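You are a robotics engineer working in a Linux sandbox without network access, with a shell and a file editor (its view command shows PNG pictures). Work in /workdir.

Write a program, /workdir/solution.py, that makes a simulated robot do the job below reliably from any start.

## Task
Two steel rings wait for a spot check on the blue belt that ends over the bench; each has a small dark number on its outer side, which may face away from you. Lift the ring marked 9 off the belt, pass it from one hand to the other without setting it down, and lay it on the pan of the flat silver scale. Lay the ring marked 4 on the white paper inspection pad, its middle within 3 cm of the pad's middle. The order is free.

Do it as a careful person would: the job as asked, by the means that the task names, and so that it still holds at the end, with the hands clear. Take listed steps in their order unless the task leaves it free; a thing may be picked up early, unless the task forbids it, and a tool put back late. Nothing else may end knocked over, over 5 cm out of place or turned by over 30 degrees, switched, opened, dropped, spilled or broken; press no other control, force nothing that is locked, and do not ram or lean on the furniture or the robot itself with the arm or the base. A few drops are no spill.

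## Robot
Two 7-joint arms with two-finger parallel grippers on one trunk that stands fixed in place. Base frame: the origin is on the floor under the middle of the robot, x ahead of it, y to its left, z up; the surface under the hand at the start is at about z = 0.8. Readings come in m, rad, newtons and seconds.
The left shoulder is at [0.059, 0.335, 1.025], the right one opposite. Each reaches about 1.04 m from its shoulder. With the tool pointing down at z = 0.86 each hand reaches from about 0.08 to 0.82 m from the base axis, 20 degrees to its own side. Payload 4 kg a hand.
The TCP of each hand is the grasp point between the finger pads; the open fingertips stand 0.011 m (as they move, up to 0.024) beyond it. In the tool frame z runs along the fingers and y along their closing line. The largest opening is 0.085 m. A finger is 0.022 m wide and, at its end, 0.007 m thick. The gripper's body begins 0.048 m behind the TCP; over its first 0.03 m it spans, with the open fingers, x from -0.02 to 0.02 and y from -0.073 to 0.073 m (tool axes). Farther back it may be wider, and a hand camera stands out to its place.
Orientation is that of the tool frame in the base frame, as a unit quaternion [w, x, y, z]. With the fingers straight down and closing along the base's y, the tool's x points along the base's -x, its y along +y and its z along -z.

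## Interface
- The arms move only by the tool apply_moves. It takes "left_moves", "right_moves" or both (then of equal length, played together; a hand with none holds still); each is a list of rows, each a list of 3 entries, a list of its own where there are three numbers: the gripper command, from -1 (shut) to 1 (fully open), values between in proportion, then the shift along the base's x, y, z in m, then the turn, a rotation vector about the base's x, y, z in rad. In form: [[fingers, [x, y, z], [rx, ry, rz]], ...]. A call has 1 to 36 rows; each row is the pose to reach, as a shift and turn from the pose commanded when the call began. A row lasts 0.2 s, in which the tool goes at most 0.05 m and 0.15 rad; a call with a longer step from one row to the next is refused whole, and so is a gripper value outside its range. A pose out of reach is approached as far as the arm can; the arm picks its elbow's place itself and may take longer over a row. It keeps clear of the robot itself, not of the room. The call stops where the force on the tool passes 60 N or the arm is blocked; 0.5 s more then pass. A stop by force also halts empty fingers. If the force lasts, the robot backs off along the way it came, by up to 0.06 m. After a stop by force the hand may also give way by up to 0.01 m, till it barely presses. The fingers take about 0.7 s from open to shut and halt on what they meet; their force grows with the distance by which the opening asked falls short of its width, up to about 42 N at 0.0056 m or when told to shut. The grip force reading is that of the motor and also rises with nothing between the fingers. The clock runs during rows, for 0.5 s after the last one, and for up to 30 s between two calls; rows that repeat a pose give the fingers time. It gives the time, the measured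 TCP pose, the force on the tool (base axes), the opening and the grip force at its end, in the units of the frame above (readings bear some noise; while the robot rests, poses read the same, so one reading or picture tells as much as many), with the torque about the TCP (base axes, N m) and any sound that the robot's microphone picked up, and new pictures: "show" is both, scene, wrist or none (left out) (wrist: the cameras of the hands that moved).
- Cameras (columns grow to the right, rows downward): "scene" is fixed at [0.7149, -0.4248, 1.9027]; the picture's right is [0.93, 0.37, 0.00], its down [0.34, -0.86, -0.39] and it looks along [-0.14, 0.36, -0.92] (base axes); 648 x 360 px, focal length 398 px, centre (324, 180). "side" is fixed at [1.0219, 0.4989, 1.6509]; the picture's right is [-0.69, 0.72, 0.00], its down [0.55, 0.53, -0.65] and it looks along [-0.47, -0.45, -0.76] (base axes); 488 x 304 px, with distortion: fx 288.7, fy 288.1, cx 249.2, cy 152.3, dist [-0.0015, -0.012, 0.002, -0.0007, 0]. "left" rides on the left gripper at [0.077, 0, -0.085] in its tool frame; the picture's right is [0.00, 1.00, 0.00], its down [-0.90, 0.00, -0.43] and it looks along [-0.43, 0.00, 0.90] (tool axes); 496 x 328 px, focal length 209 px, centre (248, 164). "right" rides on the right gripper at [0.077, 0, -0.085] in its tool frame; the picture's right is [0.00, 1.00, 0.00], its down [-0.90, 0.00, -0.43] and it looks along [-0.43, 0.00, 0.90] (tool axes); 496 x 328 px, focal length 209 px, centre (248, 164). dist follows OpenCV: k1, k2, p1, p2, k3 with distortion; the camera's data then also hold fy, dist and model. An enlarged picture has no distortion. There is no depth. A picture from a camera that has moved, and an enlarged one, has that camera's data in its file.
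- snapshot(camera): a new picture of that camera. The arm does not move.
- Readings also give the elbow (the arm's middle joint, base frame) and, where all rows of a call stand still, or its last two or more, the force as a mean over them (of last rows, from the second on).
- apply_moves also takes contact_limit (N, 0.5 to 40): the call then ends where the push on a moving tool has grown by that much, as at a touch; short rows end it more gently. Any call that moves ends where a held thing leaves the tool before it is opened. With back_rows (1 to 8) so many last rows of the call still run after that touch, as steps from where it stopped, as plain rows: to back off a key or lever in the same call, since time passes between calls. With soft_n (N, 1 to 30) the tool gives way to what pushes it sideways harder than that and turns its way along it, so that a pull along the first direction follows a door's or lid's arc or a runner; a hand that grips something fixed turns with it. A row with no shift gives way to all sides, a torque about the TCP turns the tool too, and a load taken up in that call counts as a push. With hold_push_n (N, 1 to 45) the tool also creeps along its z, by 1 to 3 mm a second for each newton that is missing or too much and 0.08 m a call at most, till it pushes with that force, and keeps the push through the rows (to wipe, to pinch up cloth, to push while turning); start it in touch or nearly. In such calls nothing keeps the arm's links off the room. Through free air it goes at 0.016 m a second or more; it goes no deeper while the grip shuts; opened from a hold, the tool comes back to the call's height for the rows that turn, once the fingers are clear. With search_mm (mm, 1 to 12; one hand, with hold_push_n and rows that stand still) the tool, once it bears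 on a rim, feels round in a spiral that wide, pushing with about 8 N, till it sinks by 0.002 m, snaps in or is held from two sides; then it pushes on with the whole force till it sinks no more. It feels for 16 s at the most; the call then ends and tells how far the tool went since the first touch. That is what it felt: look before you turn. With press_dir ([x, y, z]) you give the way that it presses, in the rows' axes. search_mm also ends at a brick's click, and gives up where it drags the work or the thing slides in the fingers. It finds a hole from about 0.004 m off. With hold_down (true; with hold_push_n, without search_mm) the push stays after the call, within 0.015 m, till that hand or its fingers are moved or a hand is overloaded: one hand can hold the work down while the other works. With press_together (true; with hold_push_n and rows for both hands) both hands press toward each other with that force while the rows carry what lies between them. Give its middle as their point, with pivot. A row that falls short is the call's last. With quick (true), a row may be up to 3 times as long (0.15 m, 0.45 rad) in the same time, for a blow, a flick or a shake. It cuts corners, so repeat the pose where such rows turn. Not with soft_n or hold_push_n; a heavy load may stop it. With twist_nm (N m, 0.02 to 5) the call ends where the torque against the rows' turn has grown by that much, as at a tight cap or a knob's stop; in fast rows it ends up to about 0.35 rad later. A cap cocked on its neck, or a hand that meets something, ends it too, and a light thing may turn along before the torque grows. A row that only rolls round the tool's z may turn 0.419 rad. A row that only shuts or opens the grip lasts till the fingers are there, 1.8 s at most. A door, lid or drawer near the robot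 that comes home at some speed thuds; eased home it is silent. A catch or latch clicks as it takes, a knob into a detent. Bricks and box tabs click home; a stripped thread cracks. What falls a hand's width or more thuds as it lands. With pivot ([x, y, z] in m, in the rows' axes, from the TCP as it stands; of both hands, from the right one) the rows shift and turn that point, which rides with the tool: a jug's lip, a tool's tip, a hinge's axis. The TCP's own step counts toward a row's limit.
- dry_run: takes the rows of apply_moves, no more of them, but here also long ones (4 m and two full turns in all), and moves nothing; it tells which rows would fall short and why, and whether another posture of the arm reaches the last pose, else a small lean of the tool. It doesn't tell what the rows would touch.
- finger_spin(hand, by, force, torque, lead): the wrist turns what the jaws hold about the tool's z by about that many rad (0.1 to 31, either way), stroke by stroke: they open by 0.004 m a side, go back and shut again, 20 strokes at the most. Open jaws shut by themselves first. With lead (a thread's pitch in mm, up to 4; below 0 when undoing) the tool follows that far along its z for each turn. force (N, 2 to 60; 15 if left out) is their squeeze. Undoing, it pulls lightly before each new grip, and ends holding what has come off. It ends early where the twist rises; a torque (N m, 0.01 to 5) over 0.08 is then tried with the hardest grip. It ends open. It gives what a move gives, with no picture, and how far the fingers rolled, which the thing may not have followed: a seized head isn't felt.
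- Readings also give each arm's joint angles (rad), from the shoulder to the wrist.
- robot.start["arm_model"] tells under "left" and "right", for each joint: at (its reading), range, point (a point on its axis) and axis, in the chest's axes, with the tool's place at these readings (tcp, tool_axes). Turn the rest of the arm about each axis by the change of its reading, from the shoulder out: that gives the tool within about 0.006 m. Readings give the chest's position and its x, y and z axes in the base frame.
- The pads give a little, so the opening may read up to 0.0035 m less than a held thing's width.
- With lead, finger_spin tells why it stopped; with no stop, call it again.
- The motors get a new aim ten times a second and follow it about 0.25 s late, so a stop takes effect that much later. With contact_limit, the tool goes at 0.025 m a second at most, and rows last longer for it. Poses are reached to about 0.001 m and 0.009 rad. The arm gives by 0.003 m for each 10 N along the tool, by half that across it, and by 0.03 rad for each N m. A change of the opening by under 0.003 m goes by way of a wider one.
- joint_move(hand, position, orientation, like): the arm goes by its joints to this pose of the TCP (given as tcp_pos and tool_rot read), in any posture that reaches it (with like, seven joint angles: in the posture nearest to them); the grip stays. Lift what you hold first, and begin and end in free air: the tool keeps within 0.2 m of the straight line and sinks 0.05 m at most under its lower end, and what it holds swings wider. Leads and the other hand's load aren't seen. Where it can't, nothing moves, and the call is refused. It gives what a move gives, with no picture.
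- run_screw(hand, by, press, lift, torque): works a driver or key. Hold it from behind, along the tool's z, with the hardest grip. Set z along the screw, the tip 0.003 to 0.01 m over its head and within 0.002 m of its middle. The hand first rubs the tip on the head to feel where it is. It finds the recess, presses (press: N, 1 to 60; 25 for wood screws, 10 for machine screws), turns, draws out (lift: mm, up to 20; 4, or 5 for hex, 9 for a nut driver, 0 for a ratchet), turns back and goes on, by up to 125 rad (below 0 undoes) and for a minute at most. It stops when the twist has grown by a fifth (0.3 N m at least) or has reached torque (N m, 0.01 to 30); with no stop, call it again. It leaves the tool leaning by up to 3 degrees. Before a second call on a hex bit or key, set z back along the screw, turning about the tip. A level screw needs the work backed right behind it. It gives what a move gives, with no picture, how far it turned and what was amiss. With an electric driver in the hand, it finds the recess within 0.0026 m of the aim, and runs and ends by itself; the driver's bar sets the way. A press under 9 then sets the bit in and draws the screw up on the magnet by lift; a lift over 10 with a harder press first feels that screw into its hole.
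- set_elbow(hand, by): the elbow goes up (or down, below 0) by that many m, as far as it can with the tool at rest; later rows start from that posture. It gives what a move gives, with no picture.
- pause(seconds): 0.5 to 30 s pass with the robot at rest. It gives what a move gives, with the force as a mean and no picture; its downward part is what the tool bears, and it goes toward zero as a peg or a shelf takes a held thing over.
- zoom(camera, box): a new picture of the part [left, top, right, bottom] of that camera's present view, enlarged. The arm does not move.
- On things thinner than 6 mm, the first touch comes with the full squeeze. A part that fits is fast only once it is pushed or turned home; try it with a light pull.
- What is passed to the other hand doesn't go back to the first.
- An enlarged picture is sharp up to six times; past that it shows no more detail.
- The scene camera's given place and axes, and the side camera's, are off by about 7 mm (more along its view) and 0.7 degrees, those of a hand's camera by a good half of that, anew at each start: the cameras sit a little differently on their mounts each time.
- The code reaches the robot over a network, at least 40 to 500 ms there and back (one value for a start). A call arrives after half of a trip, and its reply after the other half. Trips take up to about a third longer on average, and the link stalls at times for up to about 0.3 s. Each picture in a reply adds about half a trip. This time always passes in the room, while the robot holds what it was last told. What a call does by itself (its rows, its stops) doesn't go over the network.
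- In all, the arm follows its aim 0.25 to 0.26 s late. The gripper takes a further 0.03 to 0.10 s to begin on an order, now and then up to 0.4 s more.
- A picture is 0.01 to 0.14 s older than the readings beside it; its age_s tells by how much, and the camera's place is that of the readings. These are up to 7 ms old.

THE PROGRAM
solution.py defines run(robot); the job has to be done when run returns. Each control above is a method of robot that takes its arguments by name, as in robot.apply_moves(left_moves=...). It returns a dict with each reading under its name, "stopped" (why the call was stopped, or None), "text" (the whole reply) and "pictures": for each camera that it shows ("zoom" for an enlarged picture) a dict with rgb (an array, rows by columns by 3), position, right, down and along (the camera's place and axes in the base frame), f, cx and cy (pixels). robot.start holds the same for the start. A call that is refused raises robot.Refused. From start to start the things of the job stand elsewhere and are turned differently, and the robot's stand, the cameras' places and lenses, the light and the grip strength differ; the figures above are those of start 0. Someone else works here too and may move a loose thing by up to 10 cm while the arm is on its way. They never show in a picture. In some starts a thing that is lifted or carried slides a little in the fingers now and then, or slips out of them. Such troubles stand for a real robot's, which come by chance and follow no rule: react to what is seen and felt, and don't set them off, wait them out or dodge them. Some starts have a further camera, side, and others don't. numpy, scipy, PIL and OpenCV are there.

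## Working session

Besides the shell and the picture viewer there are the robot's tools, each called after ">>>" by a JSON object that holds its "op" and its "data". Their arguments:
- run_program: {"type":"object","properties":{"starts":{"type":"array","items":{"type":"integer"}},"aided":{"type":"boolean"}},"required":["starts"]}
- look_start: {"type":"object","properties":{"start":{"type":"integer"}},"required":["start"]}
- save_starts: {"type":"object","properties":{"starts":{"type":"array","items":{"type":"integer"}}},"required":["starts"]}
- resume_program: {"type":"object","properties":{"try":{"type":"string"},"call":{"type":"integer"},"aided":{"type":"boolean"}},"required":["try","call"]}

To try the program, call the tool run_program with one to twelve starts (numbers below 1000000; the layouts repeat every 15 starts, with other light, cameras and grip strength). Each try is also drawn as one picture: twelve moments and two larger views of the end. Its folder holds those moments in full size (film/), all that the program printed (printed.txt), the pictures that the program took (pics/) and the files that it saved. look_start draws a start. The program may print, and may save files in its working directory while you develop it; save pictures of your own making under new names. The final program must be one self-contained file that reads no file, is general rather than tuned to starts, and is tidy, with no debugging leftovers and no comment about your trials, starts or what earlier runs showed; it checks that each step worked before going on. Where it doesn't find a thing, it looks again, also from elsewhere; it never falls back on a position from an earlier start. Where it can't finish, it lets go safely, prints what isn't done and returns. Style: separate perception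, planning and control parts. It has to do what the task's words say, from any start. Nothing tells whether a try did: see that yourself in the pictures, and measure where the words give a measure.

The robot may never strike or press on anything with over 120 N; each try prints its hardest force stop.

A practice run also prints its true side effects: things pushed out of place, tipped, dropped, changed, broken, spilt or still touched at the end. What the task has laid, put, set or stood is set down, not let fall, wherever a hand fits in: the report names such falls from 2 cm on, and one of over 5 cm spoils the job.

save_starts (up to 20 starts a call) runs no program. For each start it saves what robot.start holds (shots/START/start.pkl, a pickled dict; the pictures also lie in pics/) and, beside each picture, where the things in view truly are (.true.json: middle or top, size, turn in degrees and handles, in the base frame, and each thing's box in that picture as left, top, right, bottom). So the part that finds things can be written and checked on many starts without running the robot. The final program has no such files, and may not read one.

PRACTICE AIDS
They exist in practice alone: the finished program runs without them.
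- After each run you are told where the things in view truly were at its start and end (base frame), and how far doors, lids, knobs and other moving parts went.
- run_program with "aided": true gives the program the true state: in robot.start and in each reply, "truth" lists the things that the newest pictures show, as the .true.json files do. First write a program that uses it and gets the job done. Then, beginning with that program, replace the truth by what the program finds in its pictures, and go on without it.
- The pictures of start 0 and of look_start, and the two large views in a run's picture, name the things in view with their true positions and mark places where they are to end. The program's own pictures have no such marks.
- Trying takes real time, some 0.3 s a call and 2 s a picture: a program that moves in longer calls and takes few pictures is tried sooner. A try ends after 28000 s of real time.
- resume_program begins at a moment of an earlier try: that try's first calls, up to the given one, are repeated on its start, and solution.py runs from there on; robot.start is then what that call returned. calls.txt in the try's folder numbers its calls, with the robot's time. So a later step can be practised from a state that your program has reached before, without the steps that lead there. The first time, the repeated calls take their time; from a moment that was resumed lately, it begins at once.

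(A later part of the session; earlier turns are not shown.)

>>> {"op": "run_program", "data": {"starts": [112,113,114,115,116,117,118,119,120,121,122,123]}}

```text
start 112: the program ran to its end; ended at 186 s after 91 calls; force stops 0; side effects: none; picture: runs/039_start112/film.png
truly, at the start (base frame, m): steel ring middle [0.89, 0.327, 0.893], turned -27.0 degrees; bench scale pan top [0.408, -0.27, 0.818], turned -90.0 degrees; steel ring middle [0.614, 0.358, 0.893], turned 1.0 degrees; inspection pad middle [0.468, 0.114, 0.804], turned -147.0 degrees; height gauge lever middle [0.648, -0.143, 0.938], turned to -0.0 degrees (shut 0.0, open 60.0); bench scale middle [0.39, -0.27, 0.809], turned -90.0 degrees; bench scale tare button middle [0.304, -0.325, 0.819], slid to -0.0 (shut 0.0, open 0.002); gauge platen middle [0.65, -0.1, 0.838], slid to -0.0 (shut 0.0, open 0.055); height gauge middle [0.67, -0.1, 0.905], turned -90.0 degrees
truly, at the end (base frame, m): steel ring middle [0.407, -0.275, 0.831], turned -89.0 degrees; bench scale pan top [0.408, -0.27, 0.818], turned -90.0 degrees; steel ring middle [0.469, 0.115, 0.822], turned -79.0 degrees; inspection pad middle [0.468, 0.114, 0.804], turned -147.0 degrees; bench scale tare button middle [0.304, -0.325, 0.819], slid to -0.0 (shut 0.0, open 0.002); bench scale middle [0.39, -0.27, 0.809], turned -90.0 degrees; height gauge lever middle [0.648, -0.143, 0.938], turned to -0.0 degrees (shut 0.0, open 60.0); air valve middle [0.592, -0.6, 0.86], turned to 0.0 degrees (shut 0.0, open 90.0); rubber stamp middle [0.67, -0.245, 0.839], turned -90.0 degrees; nail brush middle [0.7, -0.36, 0.817], turned -88.0 degrees; sponge middle [0.675, -0.485, 0.816]; belt speed dial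 middle [0.775, -0.415, 0.87], turned to 60.0 degrees (shut 0.0, open 120.0)
truly, parts that move: height gauge lever turns from 0 (shut) to 60 (open) degrees: -0 at the start, -0 to -0 on the way, -0 at the end; bench scale tare button slides from 0 (shut) to 2 (open) mm: -0 at the start, -0 to -0 on the way, -0 at the end; gauge platen slides from 0 (shut) to 55 (open) mm: -0 at the start, -0 to -0 on the way, -0 at the end; air valve turns from 0 (shut) to 90 (open) degrees: 0 at the start, 0 to 0 on the way, 0 at the end; belt speed dial turns from 0 (shut) to 120 (open) degrees: 60 at the start, 60 to 60 on the way, 60 at the end; reset button slides from 0 (shut) to 4 (open) mm: -0 at the start, -0 to -0 on the way, -0 at the end; height gauge zero button slides from 0 (shut) to 4 (open) mm: -0 at the start, -0 to -0 on the way, -0 at the end; tool drawer slides from 0 (shut) to 360 (open) mm: 0 at the start, 0 to 0 on the way, 0 at the end
Ring 9 was passed from hand to hand and laid on the scale.
Ring 4 was laid on the inspection pad.

start 113: the program ran to its end; ended at 165 s after 92 calls; force stops 0; side effects: none; picture: runs/039_start113/film.png
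truly, at the start (base frame, m): steel ring middle [0.872, 0.298, 0.893], turned 113.0 degrees; bench scale pan top [0.458, -0.32, 0.818], turned -90.0 degrees; steel ring middle [0.721, 0.265, 0.893], turned 2.0 degrees; inspection pad middle [0.426, 0.101, 0.804], turned 85.0 degrees; height gauge lever middle [0.698, -0.193, 0.938], turned to -0.0 degrees (shut 0.0, open 60.0); bench scale middle [0.44, -0.32, 0.809], turned -90.0 degrees; bench scale tare button middle [0.354, -0.375, 0.819], slid to -0.0 (shut 0.0, open 0.002); gauge platen middle [0.7, -0.15, 0.838], slid to -0.0 (shut 0.0, open 0.055); height gauge middle [0.72, -0.15, 0.905], turned -90.0 degrees; rubber stamp middle [0.72, -0.295, 0.839], turned -90.0 degrees
truly, at the end (base frame, m): steel ring middle [0.459, -0.32, 0.831], turned 53.0 degrees; bench scale pan top [0.458, -0.32, 0.818], turned -90.0 degrees; steel ring middle [0.427, 0.098, 0.822], turned -75.0 degrees; inspection pad middle [0.426, 0.101, 0.804], turned 85.0 degrees; bench scale tare button middle [0.354, -0.375, 0.819], slid to -0.0 (shut 0.0, open 0.002); bench scale middle [0.44, -0.32, 0.809], turned -90.0 degrees; height gauge lever middle [0.698, -0.193, 0.938], turned to -0.0 degrees (shut 0.0, open 60.0); rubber stamp middle [0.72, -0.295, 0.839], turned -90.0 degrees
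truly, parts that move: height gauge lever turns from 0 (shut) to 60 (open) degrees: -0 at the start, -0 to -0 on the way, -0 at the end; bench scale tare button slides from 0 (shut) to 2 (open) mm: -0 at the start, -0 to -0 on the way, -0 at the end; gauge platen slides from 0 (shut) to 55 (open) mm: -0 at the start, -0 to -0 on the way, -0 at the end; height gauge zero button slides from 0 (shut) to 4 (open) mm: -0 at the start, -0 to -0 on the way, -0 at the end; ramp roller turns from 0 (shut) to 360 (open) degrees: 0 at the start, 0 to 0 on the way, 0 at the end; ramp roller turns from 0 (shut) to 360 (open) degrees: 0 at the start, 0 to 0 on the way, 0 at the end; ramp roller turns from 0 (shut) to 360 (open) degrees: 0 at the start, 0 to 0 on the way, 0 at the end; ramp roller turns from 0 (shut) to 360 (open) degrees: 0 at the start, 0 to 0 on the way, 0 at the end
Ring 9 was passed from hand to hand and laid on the scale.
Ring 4 was laid on the inspection pad.

start 114: the program ran to its end; ended at 184 s after 88 calls; force stops 0; side effects: none; picture: runs/039_start114/film.png
truly, at the start (base frame, m): steel ring middle [1.018, 0.356, 0.893], turned -127.0 degrees; bench scale pan top [0.408, -0.27, 0.818], turned -90.0 degrees; steel ring middle [0.846, 0.338, 0.893], turned -99.0 degrees; inspection pad middle [0.366, -0.018, 0.804], turned 34.0 degrees; height gauge lever middle [0.648, -0.143, 0.938], turned to -0.0 degrees (shut 0.0, open 60.0); bench scale middle [0.39, -0.27, 0.809], turned -90.0 degrees; bench scale tare button middle [0.304, -0.325, 0.819], slid to -0.0 (shut 0.0, open 0.002); gauge platen middle [0.65, -0.1, 0.838], slid to -0.0 (shut 0.0, open 0.055); height gauge middle [0.67, -0.1, 0.905], turned -90.0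 degrees
truly, at the end (base frame, m): steel ring middle [0.41, -0.271, 0.831], turned 174.0 degrees; bench scale pan top [0.408, -0.27, 0.818], turned -90.0 degrees; steel ring middle [0.364, -0.018, 0.822], turned -179.0 degrees; inspection pad middle [0.366, -0.018, 0.804], turned 34.0 degrees; bench scale tare button middle [0.304, -0.325, 0.819], slid to -0.0 (shut 0.0, open 0.002); bench scale middle [0.39, -0.27, 0.809], turned -90.0 degrees; height gauge lever middle [0.648, -0.143, 0.938], turned to -0.0 degrees (shut 0.0, open 60.0); air valve middle [0.592, -0.6, 0.86], turned to 0.0 degrees (shut 0.0, open 90.0); rubber stamp middle [0.67, -0.245, 0.839], turned -90.0 degrees; nail brush middle [0.7, -0.36, 0.817], turned -88.0 degrees; sponge middle [0.675, -0.485, 0.816]; belt speed dial middle [0.775, -0.415, 0.87], turned to 60.0 degrees (shut 0.0, open 120.0); reset button middle [0.775, -0.355, 0.864], slid to -0.0 (shut 0.0, open 0.004)
truly, parts that move: height gauge lever turns from 0 (shut) to 60 (open) degrees: -0 at the start, -0 to -0 on the way, -0 at the end; bench scale tare button slides from 0 (shut) to 2 (open) mm: -0 at the start, -0 to -0 on the way, -0 at the end; gauge platen slides from 0 (shut) to 55 (open) mm: -0 at the start, -0 to -0 on the way, -0 at the end; air valve turns from 0 (shut) to 90 (open) degrees: 0 at the start, 0 to 0 on the way, 0 at the end; belt speed dial turns from 0 (shut) to 120 (open) degrees: 60 at the start, 60 to 60 on the way, 60 at the end; reset button slides from 0 (shut) to 4 (open) mm: -0 at the start, -0 to -0 on the way, -0 at the end; ramp roller turns from 0 (shut) to 360 (open) degrees: 0 at the start, 0 to 0 on the way, 0 at the end; ramp roller turns from 0 (shut) to 360 (open) degrees: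 0 at the start, 0 to 0 on the way, 0 at the end
Ring 9 was passed from hand to hand and laid on the scale.
Ring 4 was laid on the inspection pad.

start 115: the program ran to its end; ended at 157 s after 88 calls; force stops 0; side effects: none; picture: runs/039_start115/film.png
truly, at the start (base frame, m): steel ring middle [0.815, 0.298, 0.893], turned 152.0 degrees; bench scale pan top [0.408, -0.32, 0.818], turned -90.0 degrees; steel ring middle [0.655, 0.291, 0.893], turned -43.0 degrees; inspection pad middle [0.506, 0.045, 0.804], turned 25.0 degrees; height gauge lever middle [0.648, -0.193, 0.938], turned to -0.0 degrees (shut 0.0, open 60.0); bench scale middle [0.39, -0.32, 0.809], turned -90.0 degrees; gauge platen middle [0.65, -0.15, 0.838], slid to -0.0 (shut 0.0, open 0.055); height gauge middle [0.67, -0.15, 0.905], turned -90.0 degrees; bench scale tare button middle [0.304, -0.375, 0.819], slid to -0.0 (shut 0.0, open 0.002); rubber stamp middle [0.67, -0.295, 0.839], turned -90.0 degrees; height gauge zero button middle [0.735, -0.105, 0.839], slid to -0.0 (shut 0.0, open 0.004)
truly, at the end (base frame, m): steel ring middle [0.407, -0.326, 0.831], turned 93.0 degrees; bench scale pan top [0.408, -0.32, 0.818], turned -90.0 degrees; steel ring middle [0.504, 0.047, 0.822], turned -103.0 degrees; inspection pad middle [0.506, 0.045, 0.804], turned 25.0 degrees; bench scale middle [0.39, -0.32, 0.809], turned -90.0 degrees; bench scale tare button middle [0.304, -0.375, 0.819], slid to -0.0 (shut 0.0, open 0.002); height gauge lever middle [0.648, -0.193, 0.938], turned to -0.0 degrees (shut 0.0, open 60.0); rubber stamp middle [0.67, -0.295, 0.839], turned -90.0 degrees; nail brush middle [0.7, -0.41, 0.817], turned -88.0 degrees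; air valve middle [0.592, -0.65, 0.86], turned to 0.0 degrees (shut 0.0, open 90.0); gauge platen middle [0.65, -0.15, 0.838], slid to -0.0 (shut 0.0, open 0.055); height gauge middle [0.67, -0.15, 0.905], turned -90.0 degrees; sponge middle [0.675, -0.535, 0.816]
truly, parts that move: height gauge lever turns from 0 (shut) to 60 (open) degrees: -0 at the start, -0 to -0 on the way, -0 at the end; gauge platen slides from 0 (shut) to 55 (open) mm: -0 at the start, -0 to -0 on the way, -0 at the end; bench scale tare button slides from 0 (shut) to 2 (open) mm: -0 at the start, -0 to -0 on the way, -0 at the end; height gauge zero button slides from 0 (shut) to 4 (open) mm: -0 at the start, -0 to -0 on the way, -0 at the end; air valve turns from 0 (shut) to 90 (open) degrees: 0 at the start, 0 to 0 on the way, 0 at the end; mastering button slides from 0 (shut) to 4 (open) mm: -0 at the start, -0 to -0 on the way, -0 at the end; ramp roller turns from 0 (shut) to 360 (open) degrees: 0 at the start, 0 to 0 on the way, 0 at the end; ramp roller turns from 0 (shut) to 360 (open) degrees: 0 at the start, 0 to 0 on the way, 0 at the end
Ring 9 was passed from hand to hand and laid on the scale.
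Ring 4 was laid on the inspection pad.

start 116: the program ran to its end; ended at 194 s after 95 calls; force stops 0; side effects: none; picture: runs/039_start116/film.png
truly, at the start (base frame, m): steel ring middle [0.828, 0.277, 0.893], turned -116.0 degrees; bench scale pan top [0.408, -0.32, 0.818], turned -90.0 degrees; steel ring middle [0.557, 0.291, 0.893], turned -155.0 degrees; inspection pad middle [0.495, -0.063, 0.804], turned -78.0 degrees; height gauge lever middle [0.648, -0.193, 0.938], turned to -0.0 degrees (shut 0.0, open 60.0); gauge platen middle [0.65, -0.15, 0.838], slid to -0.0 (shut 0.0, open 0.055); height gauge middle [0.67, -0.15, 0.905], turned -90.0 degrees; bench scale middle [0.39, -0.32, 0.809], turned -90.0 degrees; bench scale tare button middle [0.304, -0.375, 0.819], slid to -0.0 (shut 0.0, open 0.002); rubber stamp middle [0.67, -0.295, 0.839], turned -90.0 degrees; height gauge zero button middle [0.735, -0.105, 0.839], slid to -0.0 (shut 0.0, open 0.004); gauge start button middle [0.775, -0.295, 0.864], slid to -0.0 (shut 0.0, open 0.004)
truly, at the end (base frame, m): steel ring middle [0.407, -0.322, 0.831], turned -175.0 degrees; bench scale pan top [0.408, -0.32, 0.818], turned -90.0 degrees; steel ring middle [0.495, -0.065, 0.822], turned 129.0 degrees; inspection pad middle [0.495, -0.063, 0.804], turned -78.0 degrees; bench scale middle [0.39, -0.32, 0.809], turned -90.0 degrees; bench scale tare button middle [0.304, -0.375, 0.819], slid to -0.0 (shut 0.0, open 0.002); height gauge lever middle [0.648, -0.193, 0.938], turned to -0.0 degrees (shut 0.0, open 60.0); rubber stamp middle [0.67, -0.295, 0.839], turned -90.0 degrees; nail brush middle [0.7, -0.41, 0.817], turned -88.0 degrees; air valve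 middle [0.592, -0.65, 0.86], turned to 0.0 degrees (shut 0.0, open 90.0); gauge platen middle [0.65, -0.15, 0.838], slid to -0.0 (shut 0.0, open 0.055); height gauge middle [0.67, -0.15, 0.905], turned -90.0 degrees; sponge middle [0.675, -0.535, 0.816]; mastering button middle [0.775, -0.35, 0.864], slid to -0.0 (shut 0.0, open 0.004)
truly, parts that move: height gauge lever turns from 0 (shut) to 60 (open) degrees: -0 at the start, -0 to -0 on the way, -0 at the end; gauge platen slides from 0 (shut) to 55 (open) mm: -0 at the start, -0 to -0 on the way, -0 at the end; bench scale tare button slides from 0 (shut) to 2 (open) mm: -0 at the start, -0 to -0 on the way, -0 at the end; height gauge zero button slides from 0 (shut) to 4 (open) mm: -0 at the start, -0 to -0 on the way, -0 at the end; gauge start button slides from 0 (shut) to 4 (open) mm: -0 at the start, -0 to -0 on the way, -0 at the end; air valve turns from 0 (shut) to 90 (open) degrees: 0 at the start, 0 to 0 on the way, 0 at the end; mastering button slides from 0 (shut) to 4 (open) mm: -0 at the start, -0 to -0 on the way, -0 at the end; outfeed belt switch turns from 0 (shut) to 60 (open) degrees: 0 at the start, 0 to 0 on the way, 0 at the end
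Ring 9 was passed from hand to hand and laid on the scale.
Ring 4 was laid on the inspection pad.

start 117: the program ran to its end; ended at 178 s after 95 calls; force stops 0; side effects: none; picture: runs/039_start117/film.png
truly, at the start (base frame, m): steel ring middle [0.985, 0.273, 0.893], turned -158.0 degrees; bench scale pan top [0.408, -0.32, 0.818], turned -90.0 degrees; steel ring middle [0.702, 0.315, 0.893], turned -105.0 degrees; inspection pad middle [0.5, -0.087, 0.804], turned 106.0 degrees; height gauge lever middle [0.648, -0.193, 0.938], turned to -0.0 degrees (shut 0.0, open 60.0); bench scale middle [0.39, -0.32, 0.809], turned -90.0 degrees; gauge platen middle [0.65, -0.15, 0.838], slid to -0.0 (shut 0.0, open 0.055); height gauge middle [0.67, -0.15, 0.905], turned -90.0 degrees; bench scale tare button middle [0.304, -0.375, 0.819], slid to -0.0 (shut 0.0, open 0.002); rubber stamp middle [0.67, -0.295, 0.839], turned -90.0 degrees; height gauge zero button middle [0.735, -0.105, 0.839], slid to -0.0 (shut 0.0, open 0.004)
truly, at the end (base frame, m): steel ring middle [0.407, -0.32, 0.831], turned 143.0 degrees; bench scale pan top [0.408, -0.32, 0.818], turned -90.0 degrees; steel ring middle [0.499, -0.085, 0.822], turned 175.0 degrees; inspection pad middle [0.5, -0.087, 0.804], turned 106.0 degrees; bench scale middle [0.39, -0.32, 0.809], turned -90.0 degrees; bench scale tare button middle [0.304, -0.375, 0.819], slid to -0.0 (shut 0.0, open 0.002); height gauge lever middle [0.648, -0.193, 0.938], turned to -0.0 degrees (shut 0.0, open 60.0); rubber stamp middle [0.67, -0.295, 0.839], turned -90.0 degrees; nail brush middle [0.7, -0.41, 0.817], turned -88.0 degrees; air valve middle [0.592, -0.65, 0.86], turned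 to 0.0 degrees (shut 0.0, open 90.0); gauge platen middle [0.65, -0.15, 0.838], slid to -0.0 (shut 0.0, open 0.055); height gauge middle [0.67, -0.15, 0.905], turned -90.0 degrees; sponge middle [0.675, -0.535, 0.816]
truly, parts that move: height gauge lever turns from 0 (shut) to 60 (open) degrees: -0 at the start, -0 to -0 on the way, -0 at the end; gauge platen slides from 0 (shut) to 55 (open) mm: -0 at the start, -0 to -0 on the way, -0 at the end; bench scale tare button slides from 0 (shut) to 2 (open) mm: -0 at the start, -0 to -0 on the way, -0 at the end; height gauge zero button slides from 0 (shut) to 4 (open) mm: -0 at the start, -0 to -0 on the way, -0 at the end; air valve turns from 0 (shut) to 90 (open) degrees: 0 at the start, 0 to 0 on the way, 0 at the end; mastering button slides from 0 (shut) to 4 (open) mm: -0 at the start, -0 to -0 on the way, -0 at the end; ramp roller turns from 0 (shut) to 360 (open) degrees: 0 at the start, 0 to 0 on the way, 0 at the end; ramp roller turns from 0 (shut) to 360 (open) degrees: 0 at the start, 0 to 0 on the way, 0 at the end
Ring 9 was passed from hand to hand and laid on the scale.
Ring 4 was laid on the inspection pad.

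start 118: the program ran to its end; ended at 186 s after 111 calls; force stops 0; side effects: none; picture: runs/039_start118/film.png
truly, at the start (base frame, m): steel ring middle [0.951, 0.326, 0.893], turned -77.0 degrees; bench scale pan top [0.408, -0.27, 0.818], turned -90.0 degrees; steel ring middle [0.763, 0.334, 0.893], turned -162.0 degrees; inspection pad middle [0.452, 0.226, 0.804], turned -107.0 degrees; height gauge lever middle [0.648, -0.143, 0.938], turned to -0.0 degrees (shut 0.0, open 60.0); gauge platen middle [0.65, -0.1, 0.838], slid to -0.0 (shut 0.0, open 0.055); height gauge middle [0.67, -0.1, 0.905], turned -90.0 degrees; bench scale middle [0.39, -0.27, 0.809], turned -90.0 degrees; height gauge zero button middle [0.735, -0.055, 0.839], slid to -0.0 (shut 0.0, open 0.004); rubber stamp middle [0.67, -0.245, 0.839], turned -90.0 degrees; bench scale tare button middle [0.304, -0.325, 0.819], slid to -0.0 (shut 0.0, open 0.002); gauge start button middle [0.775, -0.245, 0.864], slid to -0.0 (shut 0.0, open 0.004)
truly, at the end (base frame, m): steel ring middle [0.407, -0.272, 0.831], turned -156.0 degrees; bench scale pan top [0.408, -0.27, 0.818], turned -90.0 degrees; steel ring middle [0.449, 0.225, 0.822], turned 178.0 degrees; inspection pad middle [0.452, 0.226, 0.804], turned -107.0 degrees; bench scale tare button middle [0.304, -0.325, 0.819], slid to -0.0 (shut 0.0, open 0.002); bench scale middle [0.39, -0.27, 0.809], turned -90.0 degrees; height gauge lever middle [0.648, -0.143, 0.938], turned to -0.0 degrees (shut 0.0, open 60.0); air valve middle [0.592, -0.6, 0.86], turned to 0.0 degrees (shut 0.0, open 90.0); rubber stamp middle [0.67, -0.245, 0.839], turned -90.0 degrees; nail brush middle [0.7, -0.36,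 0.817], turned -88.0 degrees; sponge middle [0.675, -0.485, 0.816]; belt speed dial middle [0.775, -0.415, 0.87], turned to 60.0 degrees (shut 0.0, open 120.0)
truly, parts that move: height gauge lever turns from 0 (shut) to 60 (open) degrees: -0 at the start, -0 to -0 on the way, -0 at the end; gauge platen slides from 0 (shut) to 55 (open) mm: -0 at the start, -0 to -0 on the way, -0 at the end; height gauge zero button slides from 0 (shut) to 4 (open) mm: -0 at the start, -0 to -0 on the way, -0 at the end; bench scale tare button slides from 0 (shut) to 2 (open) mm: -0 at the start, -0 to -0 on the way, -0 at the end; gauge start button slides from 0 (shut) to 4 (open) mm: -0 at the start, -0 to -0 on the way, -0 at the end; air valve turns from 0 (shut) to 90 (open) degrees: 0 at the start, 0 to 0 on the way, 0 at the end; belt speed dial turns from 0 (shut) to 120 (open) degrees: 60 at the start, 60 to 60 on the way, 60 at the end; reset button slides from 0 (shut) to 4 (open) mm: -0 at the start, -0 to -0 on the way, -0 at the end
Ring 9: it slipped out of the right hand.
Ring 9 was passed from hand to hand and laid on the scale.
Ring 4 was laid on the inspection pad.

start 119: the program ran to its end; ended at 175 s after 109 calls; force stops 0; side effects: none; picture: runs/039_start119/film.png
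truly, at the start (base frame, m): steel ring middle [0.866, 0.252, 0.893], turned -118.0 degrees; bench scale pan top [0.408, -0.37, 0.818], turned -90.0 degrees; steel ring middle [0.566, 0.26, 0.893], turned -66.0 degrees; inspection pad middle [0.366, 0.033, 0.804], turned -127.0 degrees; height gauge lever middle [0.648, -0.243, 0.938], turned to -0.0 degrees (shut 0.0, open 60.0); gauge platen middle [0.65, -0.2, 0.838], slid to -0.0 (shut 0.0, open 0.055); height gauge middle [0.67, -0.2, 0.905], turned -90.0 degrees; bench scale middle [0.39, -0.37, 0.809], turned -90.0 degrees; height gauge zero button middle [0.735, -0.155, 0.839], slid to -0.0 (shut 0.0, open 0.004); rubber stamp middle [0.67, -0.345, 0.839], turned -90.0 degrees; bench scale tare button middle [0.304, -0.425, 0.819], slid to -0.0 (shut 0.0, open 0.002)
truly, at the end (base frame, m): steel ring middle [0.409, -0.367, 0.831], turned -178.0 degrees; bench scale pan top [0.408, -0.37, 0.818], turned -90.0 degrees; steel ring middle [0.365, 0.035, 0.822], turned -116.0 degrees; inspection pad middle [0.366, 0.033, 0.804], turned -127.0 degrees; bench scale middle [0.39, -0.37, 0.809], turned -90.0 degrees; height gauge lever middle [0.648, -0.243, 0.938], turned to -0.0 degrees (shut 0.0, open 60.0); bench scale tare button middle [0.304, -0.425, 0.819], slid to -0.0 (shut 0.0, open 0.002); rubber stamp middle [0.67, -0.345, 0.839], turned -90.0 degrees; gauge platen middle [0.65, -0.2, 0.838], slid to -0.0 (shut 0.0, open 0.055); height gauge middle [0.67, -0.2, 0.905], turned -90.0 degrees; nail brush middle [0.7, -0.46, 0.817], turned -88.0 degrees; gauge start button middle [0.775, -0.345, 0.864], slid to -0.0 (shut 0.0, open 0.004); mastering button middle [0.775, -0.4, 0.864], slid to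 -0.0 (shut 0.0, open 0.004)
truly, parts that move: height gauge lever turns from 0 (shut) to 60 (open) degrees: -0 at the start, -0 to -0 on the way, -0 at the end; gauge platen slides from 0 (shut) to 55 (open) mm: -0 at the start, -0 to -0 on the way, -0 at the end; height gauge zero button slides from 0 (shut) to 4 (open) mm: -0 at the start, -0 to -0 on the way, -0 at the end; bench scale tare button slides from 0 (shut) to 2 (open) mm: -0 at the start, -0 to -0 on the way, -0 at the end; ramp roller turns from 0 (shut) to 360 (open) degrees: 0 at the start, 0 to 0 on the way, 0 at the end; ramp roller turns from 0 (shut) to 360 (open) degrees: 0 at the start, 0 to 0 on the way, 0 at the end; ramp roller turns from 0 (shut) to 360 (open) degrees: 0 at the start, 0 to 0 on the way, 0 at the end; ramp roller turns from 0 (shut) to 360 (open) degrees: 0 at the start, 0 to 0 on the way, 0 at the end
Ring 9: it slipped out of the right hand.
Ring 9 was passed from hand to hand and laid on the scale.
Ring 4 was laid on the inspection pad.

start 120: the program ran to its end; ended at 156 s after 93 calls; force stops 0; side effects: none; picture: runs/039_start120/film.png
truly, at the start (base frame, m): steel ring middle [0.928, 0.261, 0.893], turned -81.0 degrees; bench scale pan top [0.458, -0.37, 0.818], turned -90.0 degrees; steel ring middle [0.781, 0.258, 0.893], turned 109.0 degrees; inspection pad middle [0.37, -0.036, 0.804], turned -40.0 degrees; height gauge lever middle [0.698, -0.243, 0.938], turned to -0.0 degrees (shut 0.0, open 60.0); bench scale middle [0.44, -0.37, 0.809], turned -90.0 degrees; gauge platen middle [0.7, -0.2, 0.838], slid to -0.0 (shut 0.0, open 0.055); height gauge middle [0.72, -0.2, 0.905], turned -90.0 degrees; bench scale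 tare button middle [0.354, -0.425, 0.819], slid to -0.0 (shut 0.0, open 0.002); rubber stamp middle [0.72, -0.345, 0.839], turned -90.0 degrees; height gauge zero button middle [0.785, -0.155, 0.839], slid to -0.0 (shut 0.0, open 0.004)
truly, at the end (base frame, m): steel ring middle [0.458, -0.37, 0.831], turned -140.0 degrees; bench scale pan top [0.458, -0.37, 0.818], turned -90.0 degrees; steel ring middle [0.368, -0.035, 0.822], turned 29.0 degrees; inspection pad middle [0.37, -0.036, 0.804], turned -40.0 degrees; bench scale middle [0.44, -0.37, 0.809], turned -90.0 degrees; bench scale tare button middle [0.354, -0.425, 0.819], slid to -0.0 (shut 0.0, open 0.002); height gauge lever middle [0.698, -0.243, 0.938], turned to -0.0 degrees (shut 0.0, open 60.0); rubber stamp middle [0.72, -0.345, 0.839], turned -90.0 degrees; gauge platen middle [0.7, -0.2, 0.838], slid to -0.0 (shut 0.0, open 0.055)
truly, parts that move: height gauge lever turns from 0 (shut) to 60 (open) degrees: -0 at the start, -0 to -0 on the way, -0 at the end; gauge platen slides from 0 (shut) to 55 (open) mm: -0 at the start, -0 to -0 on the way, -0 at the end; bench scale tare button slides from 0 (shut) to 2 (open) mm: -0 at the start, -0 to -0 on the way, -0 at the end; height gauge zero button slides from 0 (shut) to 4 (open) mm: -0 at the start, -0 to -0 on the way, -0 at the end; ramp roller turns from 0 (shut) to 360 (open) degrees: 0 at the start, 0 to 0 on the way, 0 at the end; ramp roller turns from 0 (shut) to 360 (open) degrees: 0 at the start, 0 to 0 on the way, 0 at the end; ramp roller turns from 0 (shut) to 360 (open) degrees: 0 at the start, 0 to 0 on the way, 0 at the end; ramp roller turns from 0 (shut) to 360 (open) degrees: 0 at the start, 0 to 0 on the way, 0 at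 the end
Ring 9 was passed from hand to hand and laid on the scale.
Ring 4 was laid on the inspection pad.

start 121: the program ran to its end; ended at 240 s after 122 calls; force stops 0; side effects: none; picture: runs/039_start121/film.png
truly, at the start (base frame, m): steel ring middle [0.824, 0.277, 0.893], turned 160.0 degrees; bench scale pan top [0.408, -0.32, 0.818], turned -90.0 degrees; steel ring middle [0.686, 0.303, 0.893], turned 140.0 degrees; inspection pad middle [0.493, -0.103, 0.804], turned 103.0 degrees; height gauge lever middle [0.648, -0.193, 0.938], turned to -0.0 degrees (shut 0.0, open 60.0); gauge platen middle [0.65, -0.15, 0.838], slid to -0.0 (shut 0.0, open 0.055); height gauge middle [0.67, -0.15, 0.905], turned -90.0 degrees; bench scale middle [0.39, -0.32, 0.809], turned -90.0 degrees; rubber stamp middle [0.67, -0.295, 0.839], turned -90.0 degrees; height gauge zero button middle [0.735, -0.105, 0.839], slid to -0.0 (shut 0.0, open 0.004); bench scale tare button middle [0.304, -0.375, 0.819], slid to -0.0 (shut 0.0, open 0.002); gauge start button middle [0.775, -0.295, 0.864], slid to -0.0 (shut 0.0, open 0.004)
truly, at the end (base frame, m): steel ring middle [0.41, -0.323, 0.831], turned 102.0 degrees; bench scale pan top [0.408, -0.32, 0.818], turned -90.0 degrees; steel ring middle [0.494, -0.104, 0.822], turned 35.0 degrees; inspection pad middle [0.493, -0.103, 0.804], turned 103.0 degrees; bench scale middle [0.39, -0.32, 0.809], turned -90.0 degrees; bench scale tare button middle [0.304, -0.375, 0.819], slid to -0.0 (shut 0.0, open 0.002); height gauge lever middle [0.648, -0.193, 0.938], turned to -0.0 degrees (shut 0.0, open 60.0); rubber stamp middle [0.67, -0.295, 0.839], turned -90.0 degrees; nail brush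 middle [0.7, -0.41, 0.817], turned -88.0 degrees; air valve middle [0.592, -0.65, 0.86], turned to 0.0 degrees (shut 0.0, open 90.0); gauge platen middle [0.65, -0.15, 0.838], slid to -0.0 (shut 0.0, open 0.055); height gauge middle [0.67, -0.15, 0.905], turned -90.0 degrees; sponge middle [0.675, -0.535, 0.816]
truly, parts that move: height gauge lever turns from 0 (shut) to 60 (open) degrees: -0 at the start, -0 to -0 on the way, -0 at the end; gauge platen slides from 0 (shut) to 55 (open) mm: -0 at the start, -0 to -0 on the way, -0 at the end; height gauge zero button slides from 0 (shut) to 4 (open) mm: -0 at the start, -0 to -0 on the way, -0 at the end; bench scale tare button slides from 0 (shut) to 2 (open) mm: -0 at the start, -0 to -0 on the way, -0 at the end; gauge start button slides from 0 (shut) to 4 (open) mm: -0 at the start, -0 to -0 on the way, -0 at the end; air valve turns from 0 (shut) to 90 (open) degrees: 0 at the start, 0 to 0 on the way, 0 at the end; demagnetiser pulse button slides from 0 (shut) to 4 (open) mm: -0 at the start, -0 to -0 on the way, -0 at the end; demagnetiser switch turns from 0 (shut) to 60 (open) degrees: 0 at the start, 0 to 0 on the way, 0 at the end
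Ring 4: it slipped out of the left hand.
Ring 4: it slipped out of the left hand.
Ring 9 was passed from hand to hand and laid on the scale.
Ring 4 was laid on the inspection pad.

start 122: the program ran to its end; ended at 200 s after 100 calls; force stops 0; side effects: none; picture: runs/039_start122/film.png
truly, at the start (base frame, m): steel ring middle [0.881, 0.269, 0.893], turned -174.0 degrees; bench scale pan top [0.408, -0.32, 0.818], turned -90.0 degrees; steel ring middle [0.677, 0.304, 0.893], turned 60.0 degrees; inspection pad middle [0.494, 0.093, 0.804], turned -21.0 degrees; height gauge lever middle [0.648, -0.193, 0.938], turned to -0.0 degrees (shut 0.0, open 60.0); bench scale middle [0.39, -0.32, 0.809], turned -90.0 degrees; gauge platen middle [0.65, -0.15, 0.838], slid to -0.0 (shut 0.0, open 0.055); height gauge middle [0.67, -0.15, 0.905], turned -90.0 degrees
truly, at the end (base frame, m): steel ring middle [0.41, -0.319, 0.831], turned 115.0 degrees; bench scale pan top [0.408, -0.32, 0.818], turned -90.0 degrees; steel ring middle [0.493, 0.093, 0.822], turned -15.0 degrees; inspection pad middle [0.494, 0.093, 0.804], turned -21.0 degrees; bench scale middle [0.39, -0.32, 0.809], turned -90.0 degrees; bench scale tare button middle [0.304, -0.375, 0.819], slid to -0.0 (shut 0.0, open 0.002); height gauge lever middle [0.648, -0.193, 0.938], turned to -0.0 degrees (shut 0.0, open 60.0); rubber stamp middle [0.67, -0.295, 0.839], turned -90.0 degrees; nail brush middle [0.7, -0.41, 0.817], turned -88.0 degrees; air valve middle [0.592, -0.65, 0.86], turned to 0.0 degrees (shut 0.0, open 90.0); gauge platen middle [0.65, -0.15, 0.838], slid to -0.0 (shut 0.0, open 0.055); height gauge middle [0.67, -0.15, 0.905], turned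 -90.0 degrees; sponge middle [0.675, -0.535, 0.816]
truly, parts that move: height gauge lever turns from 0 (shut) to 60 (open) degrees: -0 at the start, -0 to -0 on the way, -0 at the end; gauge platen slides from 0 (shut) to 55 (open) mm: -0 at the start, -0 to -0 on the way, -0 at the end; bench scale tare button slides from 0 (shut) to 2 (open) mm: -0 at the start, -0 to -0 on the way, -0 at the end; air valve turns from 0 (shut) to 90 (open) degrees: 0 at the start, 0 to 0 on the way, 0 at the end; mastering button slides from 0 (shut) to 4 (open) mm: -0 at the start, -0 to -0 on the way, -0 at the end; ramp roller turns from 0 (shut) to 360 (open) degrees: 0 at the start, 0 to 0 on the way, 0 at the end; ramp roller turns from 0 (shut) to 360 (open) degrees: 0 at the start, 0 to 0 on the way, 0 at the end; ramp roller turns from 0 (shut) to 360 (open) degrees: 0 at the start, 0 to 0 on the way, 0 at the end
Ring 9 was passed from hand to hand and laid on the scale.
Ring 4 was laid on the inspection pad.

start 123: the program ran to its end; ended at 152 s after 94 calls; force stops 0; side effects: none; picture: runs/039_start123/film.png
truly, at the start (base frame, m): steel ring middle [0.834, 0.277, 0.893], turned 87.0 degrees; bench scale pan top [0.408, -0.32, 0.818], turned -90.0 degrees; steel ring middle [0.608, 0.289, 0.893], turned -14.0 degrees; inspection pad middle [0.493, 0.014, 0.804], turned -74.0 degrees; height gauge lever middle [0.648, -0.193, 0.938], turned to -0.0 degrees (shut 0.0, open 60.0); bench scale middle [0.39, -0.32, 0.809], turned -90.0 degrees; gauge platen middle [0.65, -0.15, 0.838], slid to -0.0 (shut 0.0, open 0.055); height gauge middle [0.67, -0.15, 0.905], turned -90.0 degrees; bench scale tare button middle [0.304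, -0.375, 0.819], slid to -0.0 (shut 0.0, open 0.002); rubber stamp middle [0.67, -0.295, 0.839], turned -90.0 degrees; height gauge zero button middle [0.735, -0.105, 0.839], slid to -0.0 (shut 0.0, open 0.004)
truly, at the end (base frame, m): steel ring middle [0.409, -0.324, 0.831], turned 27.0 degrees; bench scale pan top [0.408, -0.32, 0.818], turned -90.0 degrees; steel ring middle [0.493, 0.013, 0.822], turned -97.0 degrees; inspection pad middle [0.493, 0.014, 0.804], turned -74.0 degrees; bench scale middle [0.39, -0.32, 0.809], turned -90.0 degrees; bench scale tare button middle [0.304, -0.375, 0.819], slid to -0.0 (shut 0.0, open 0.002); height gauge lever middle [0.648, -0.193, 0.938], turned to -0.0 degrees (shut 0.0, open 60.0); rubber stamp middle [0.67, -0.295, 0.839], turned -90.0 degrees; nail brush middle [0.7, -0.41, 0.817], turned -88.0 degrees; gauge platen middle [0.65, -0.15, 0.838], slid to -0.0 (shut 0.0, open 0.055); height gauge middle [0.67, -0.15, 0.905], turned -90.0 degrees; sponge middle [0.675, -0.535, 0.816]; mastering button middle [0.775, -0.35, 0.864], slid to -0.0 (shut 0.0, open 0.004)
truly, parts that move: height gauge lever turns from 0 (shut) to 60 (open) degrees: -0 at the start, -0 to -0 on the way, -0 at the end; gauge platen slides from 0 (shut) to 55 (open) mm: -0 at the start, -0 to -0 on the way, -0 at the end; bench scale tare button slides from 0 (shut) to 2 (open) mm: -0 at the start, -0 to -0 on the way, -0 at the end; height gauge zero button slides from 0 (shut) to 4 (open) mm: -0 at the start, -0 to -0 on the way, -0 at the end; air valve turns from 0 (shut) to 90 (open) degrees: 0 at the start, 0 to 0 on the way, 0 at the end; ramp roller turns from 0 (shut) to 360 (open) degrees: 0 at the start, 0 to 0 on the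 way, 0 at the end; ramp roller turns from 0 (shut) to 360 (open) degrees: 0 at the start, 0 to 0 on the way, 0 at the end; ramp roller turns from 0 (shut) to 360 (open) degrees: 0 at the start, 0 to 0 on the way, 0 at the end
Ring 9 was passed from hand to hand and laid on the scale.
Ring 4 was laid on the inspection pad.
```

View /workdir/runs/039_start118/film.png

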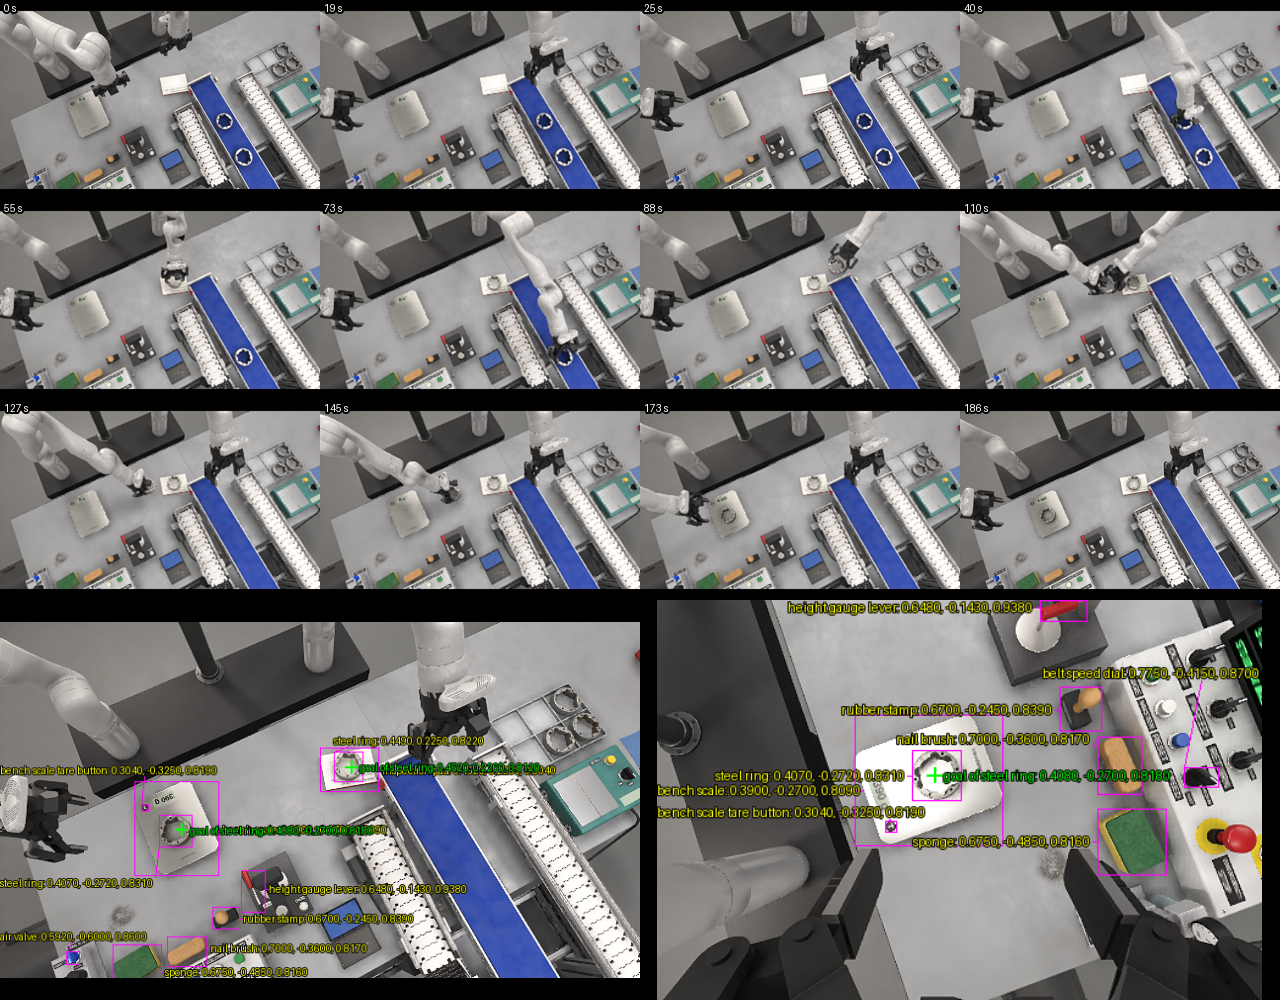

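```bash
cd /workdir; md5sum solution.py backup/final_v5.py; ls runs/039_start118 runs/039_start118/pics | head -60; cat runs/039_start118/calls.txt | tail -60 | cut -c1-160
```

```text
11e12c712fc196cdc61b33e2def525d9  solution.py
11e12c712fc196cdc61b33e2def525d9  backup/final_v5.py
runs/039_start118:
calls.txt
film
film.png
pics
printed.txt
solution.py

runs/039_start118/pics:
000_left.json
000_left.png
000_right.json
000_right.png
000_scene.json
000_scene.png
000_side.json
000_side.png
004_zoom.json
004_zoom.png
008_zoom.json
008_zoom.png
010_left.json
010_left.png
012_left.json
012_left.png
013_zoom.json
013_zoom.png
014_zoom.json
014_zoom.png
016_scene.json
016_scene.png
017_scene.json
017_scene.png
018_zoom.json
018_zoom.png
019_zoom.json
019_zoom.png
020_zoom.json
020_zoom.png
021_zoom.json
021_zoom.png
022_zoom.json
022_zoom.png
023_zoom.json
023_zoom.png
026_zoom.json
026_zoom.png
037_zoom.json
037_zoom.png
039_left.json
039_left.png
040_zoom.json
040_zoom.png
043_left.json
043_left.png
044_zoom.json
044_zoom.png
052_left.json
052_left.png
053_zoom.json
52 82.0 s apply_moves
53 88.1 s apply_moves
54 91.2 s set_elbow
55 91.4 s zoom
56 96.9 s apply_moves
57 97.1 s zoom
58 99.2 s apply_moves
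59 104.2 s apply_moves
60 104.3 s zoom
61 105.9 s apply_moves
62 106.1 s zoom
63 107.7 s apply_moves
64 107.8 s zoom
65 109.3 s apply_moves
66 110.3 s apply_moves
67 111.4 s apply_moves
68 112.5 s apply_moves
69 114.6 s apply_moves
70 116.3 s apply_moves
71 118.1 s apply_moves
72 120.0 s apply_moves
73 121.5 s apply_moves
74 121.6 s zoom
75 126.8 s apply_moves
76 129.9 s apply_moves
77 131.6 s apply_moves
78 133.1 s apply_moves
79 134.1 s apply_moves
80 135.8 s apply_moves
81 137.8 s apply_moves
82 140.5 s set_elbow
83 140.7 s snapshot
84 141.1 s zoom
85 144.7 s apply_moves
86 144.8 s zoom
87 146.1 s apply_moves
88 147.1 s apply_moves
89 148.2 s apply_moves
90 149.2 s apply_moves
91 151.4 s apply_moves
92 152.9 s apply_moves
93 154.7 s apply_moves
94 159.4 s apply_moves
95 159.6 s snapshot
96 160.3 s zoom
97 163.2 s apply_moves
98 163.3 s snapshot
99 163.7 s zoom
100 165.1 s apply_moves
101 167.1 s apply_moves
102 168.6 s apply_moves
103 170.2 s apply_moves
104 172.7 s apply_moves
105 172.9 s snapshot
106 173.7 s zoom
107 176.6 s apply_moves
108 180.9 s apply_moves
109 181.1 s snapshot
110 181.7 s zoom
111 186.1 s apply_moves
```

```bash
cd /workdir && sed -n 55,90p runs/039_start119/calls.txt | tr '\n' ';' ; echo; python3 - <<'E'
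import glob,cv2,numpy as np,os
rows=[]
for s in range(112,124):
    d=f'runs/039_start{s}/pics'
    sc=sorted(glob.glob(d+'/*_scene.png'))
    last=max(int(os.path.basename(p)[:3]) for p in sc if int(os.path.basename(p)[:3])<25)
    z=[p for p in sorted(glob.glob(d+'/*_zoom.png')) if last<int(os.path.basename(p)[:3])<=last+6][:6]
    ims=[]
    for p in z:
        im=cv2.imread(p); h,w=im.shape[:2]; c=im[int(h*.12):int(h*.88), w//2-int(h*.38):w//2+int(h*.38)]
        ims.append(cv2.resize(c,(150,150),interpolation=cv2.INTER_AREA))
    ims+=[np.zeros((150,150,3),np.uint8)]*(6-len(ims))
    r=np.hstack(ims); cv2.putText(r,str(s),(2,14),0,0.5,(0,255,255),2); rows.append(r)
cv2.imwrite('pics/digits_039.png',np.hstack([np.vstack(rows[:6]),np.full((900,10,3),255,np.uint8),np.vstack(rows[6:])]))
E
```

```text
55 85.4 s apply_moves;56 85.5 s zoom;57 87.5 s apply_moves;58 93.1 s apply_moves;59 93.2 s zoom;60 94.7 s apply_moves;61 94.8 s zoom;62 96.3 s apply_moves;63 96.4 s zoom;64 97.7 s apply_moves;65 98.8 s apply_moves;66 99.8 s apply_moves;67 101.9 s apply_moves;68 103.5 s apply_moves;69 104.9 s apply_moves;70 106.7 s apply_moves;71 108.1 s apply_moves;72 108.2 s zoom;73 113.4 s apply_moves;74 120.2 s apply_moves;75 121.8 s apply_moves;76 123.2 s apply_moves;77 124.3 s apply_moves;78 125.9 s apply_moves;79 127.8 s apply_moves;80 130.6 s set_elbow;81 130.7 s snapshot;82 131.1 s zoom;83 134.4 s apply_moves;84 134.5 s zoom;85 135.6 s apply_moves;86 136.6 s apply_moves;87 137.6 s apply_moves;88 138.7 s apply_moves;89 140.8 s apply_moves;90 142.6 s apply_moves;
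```

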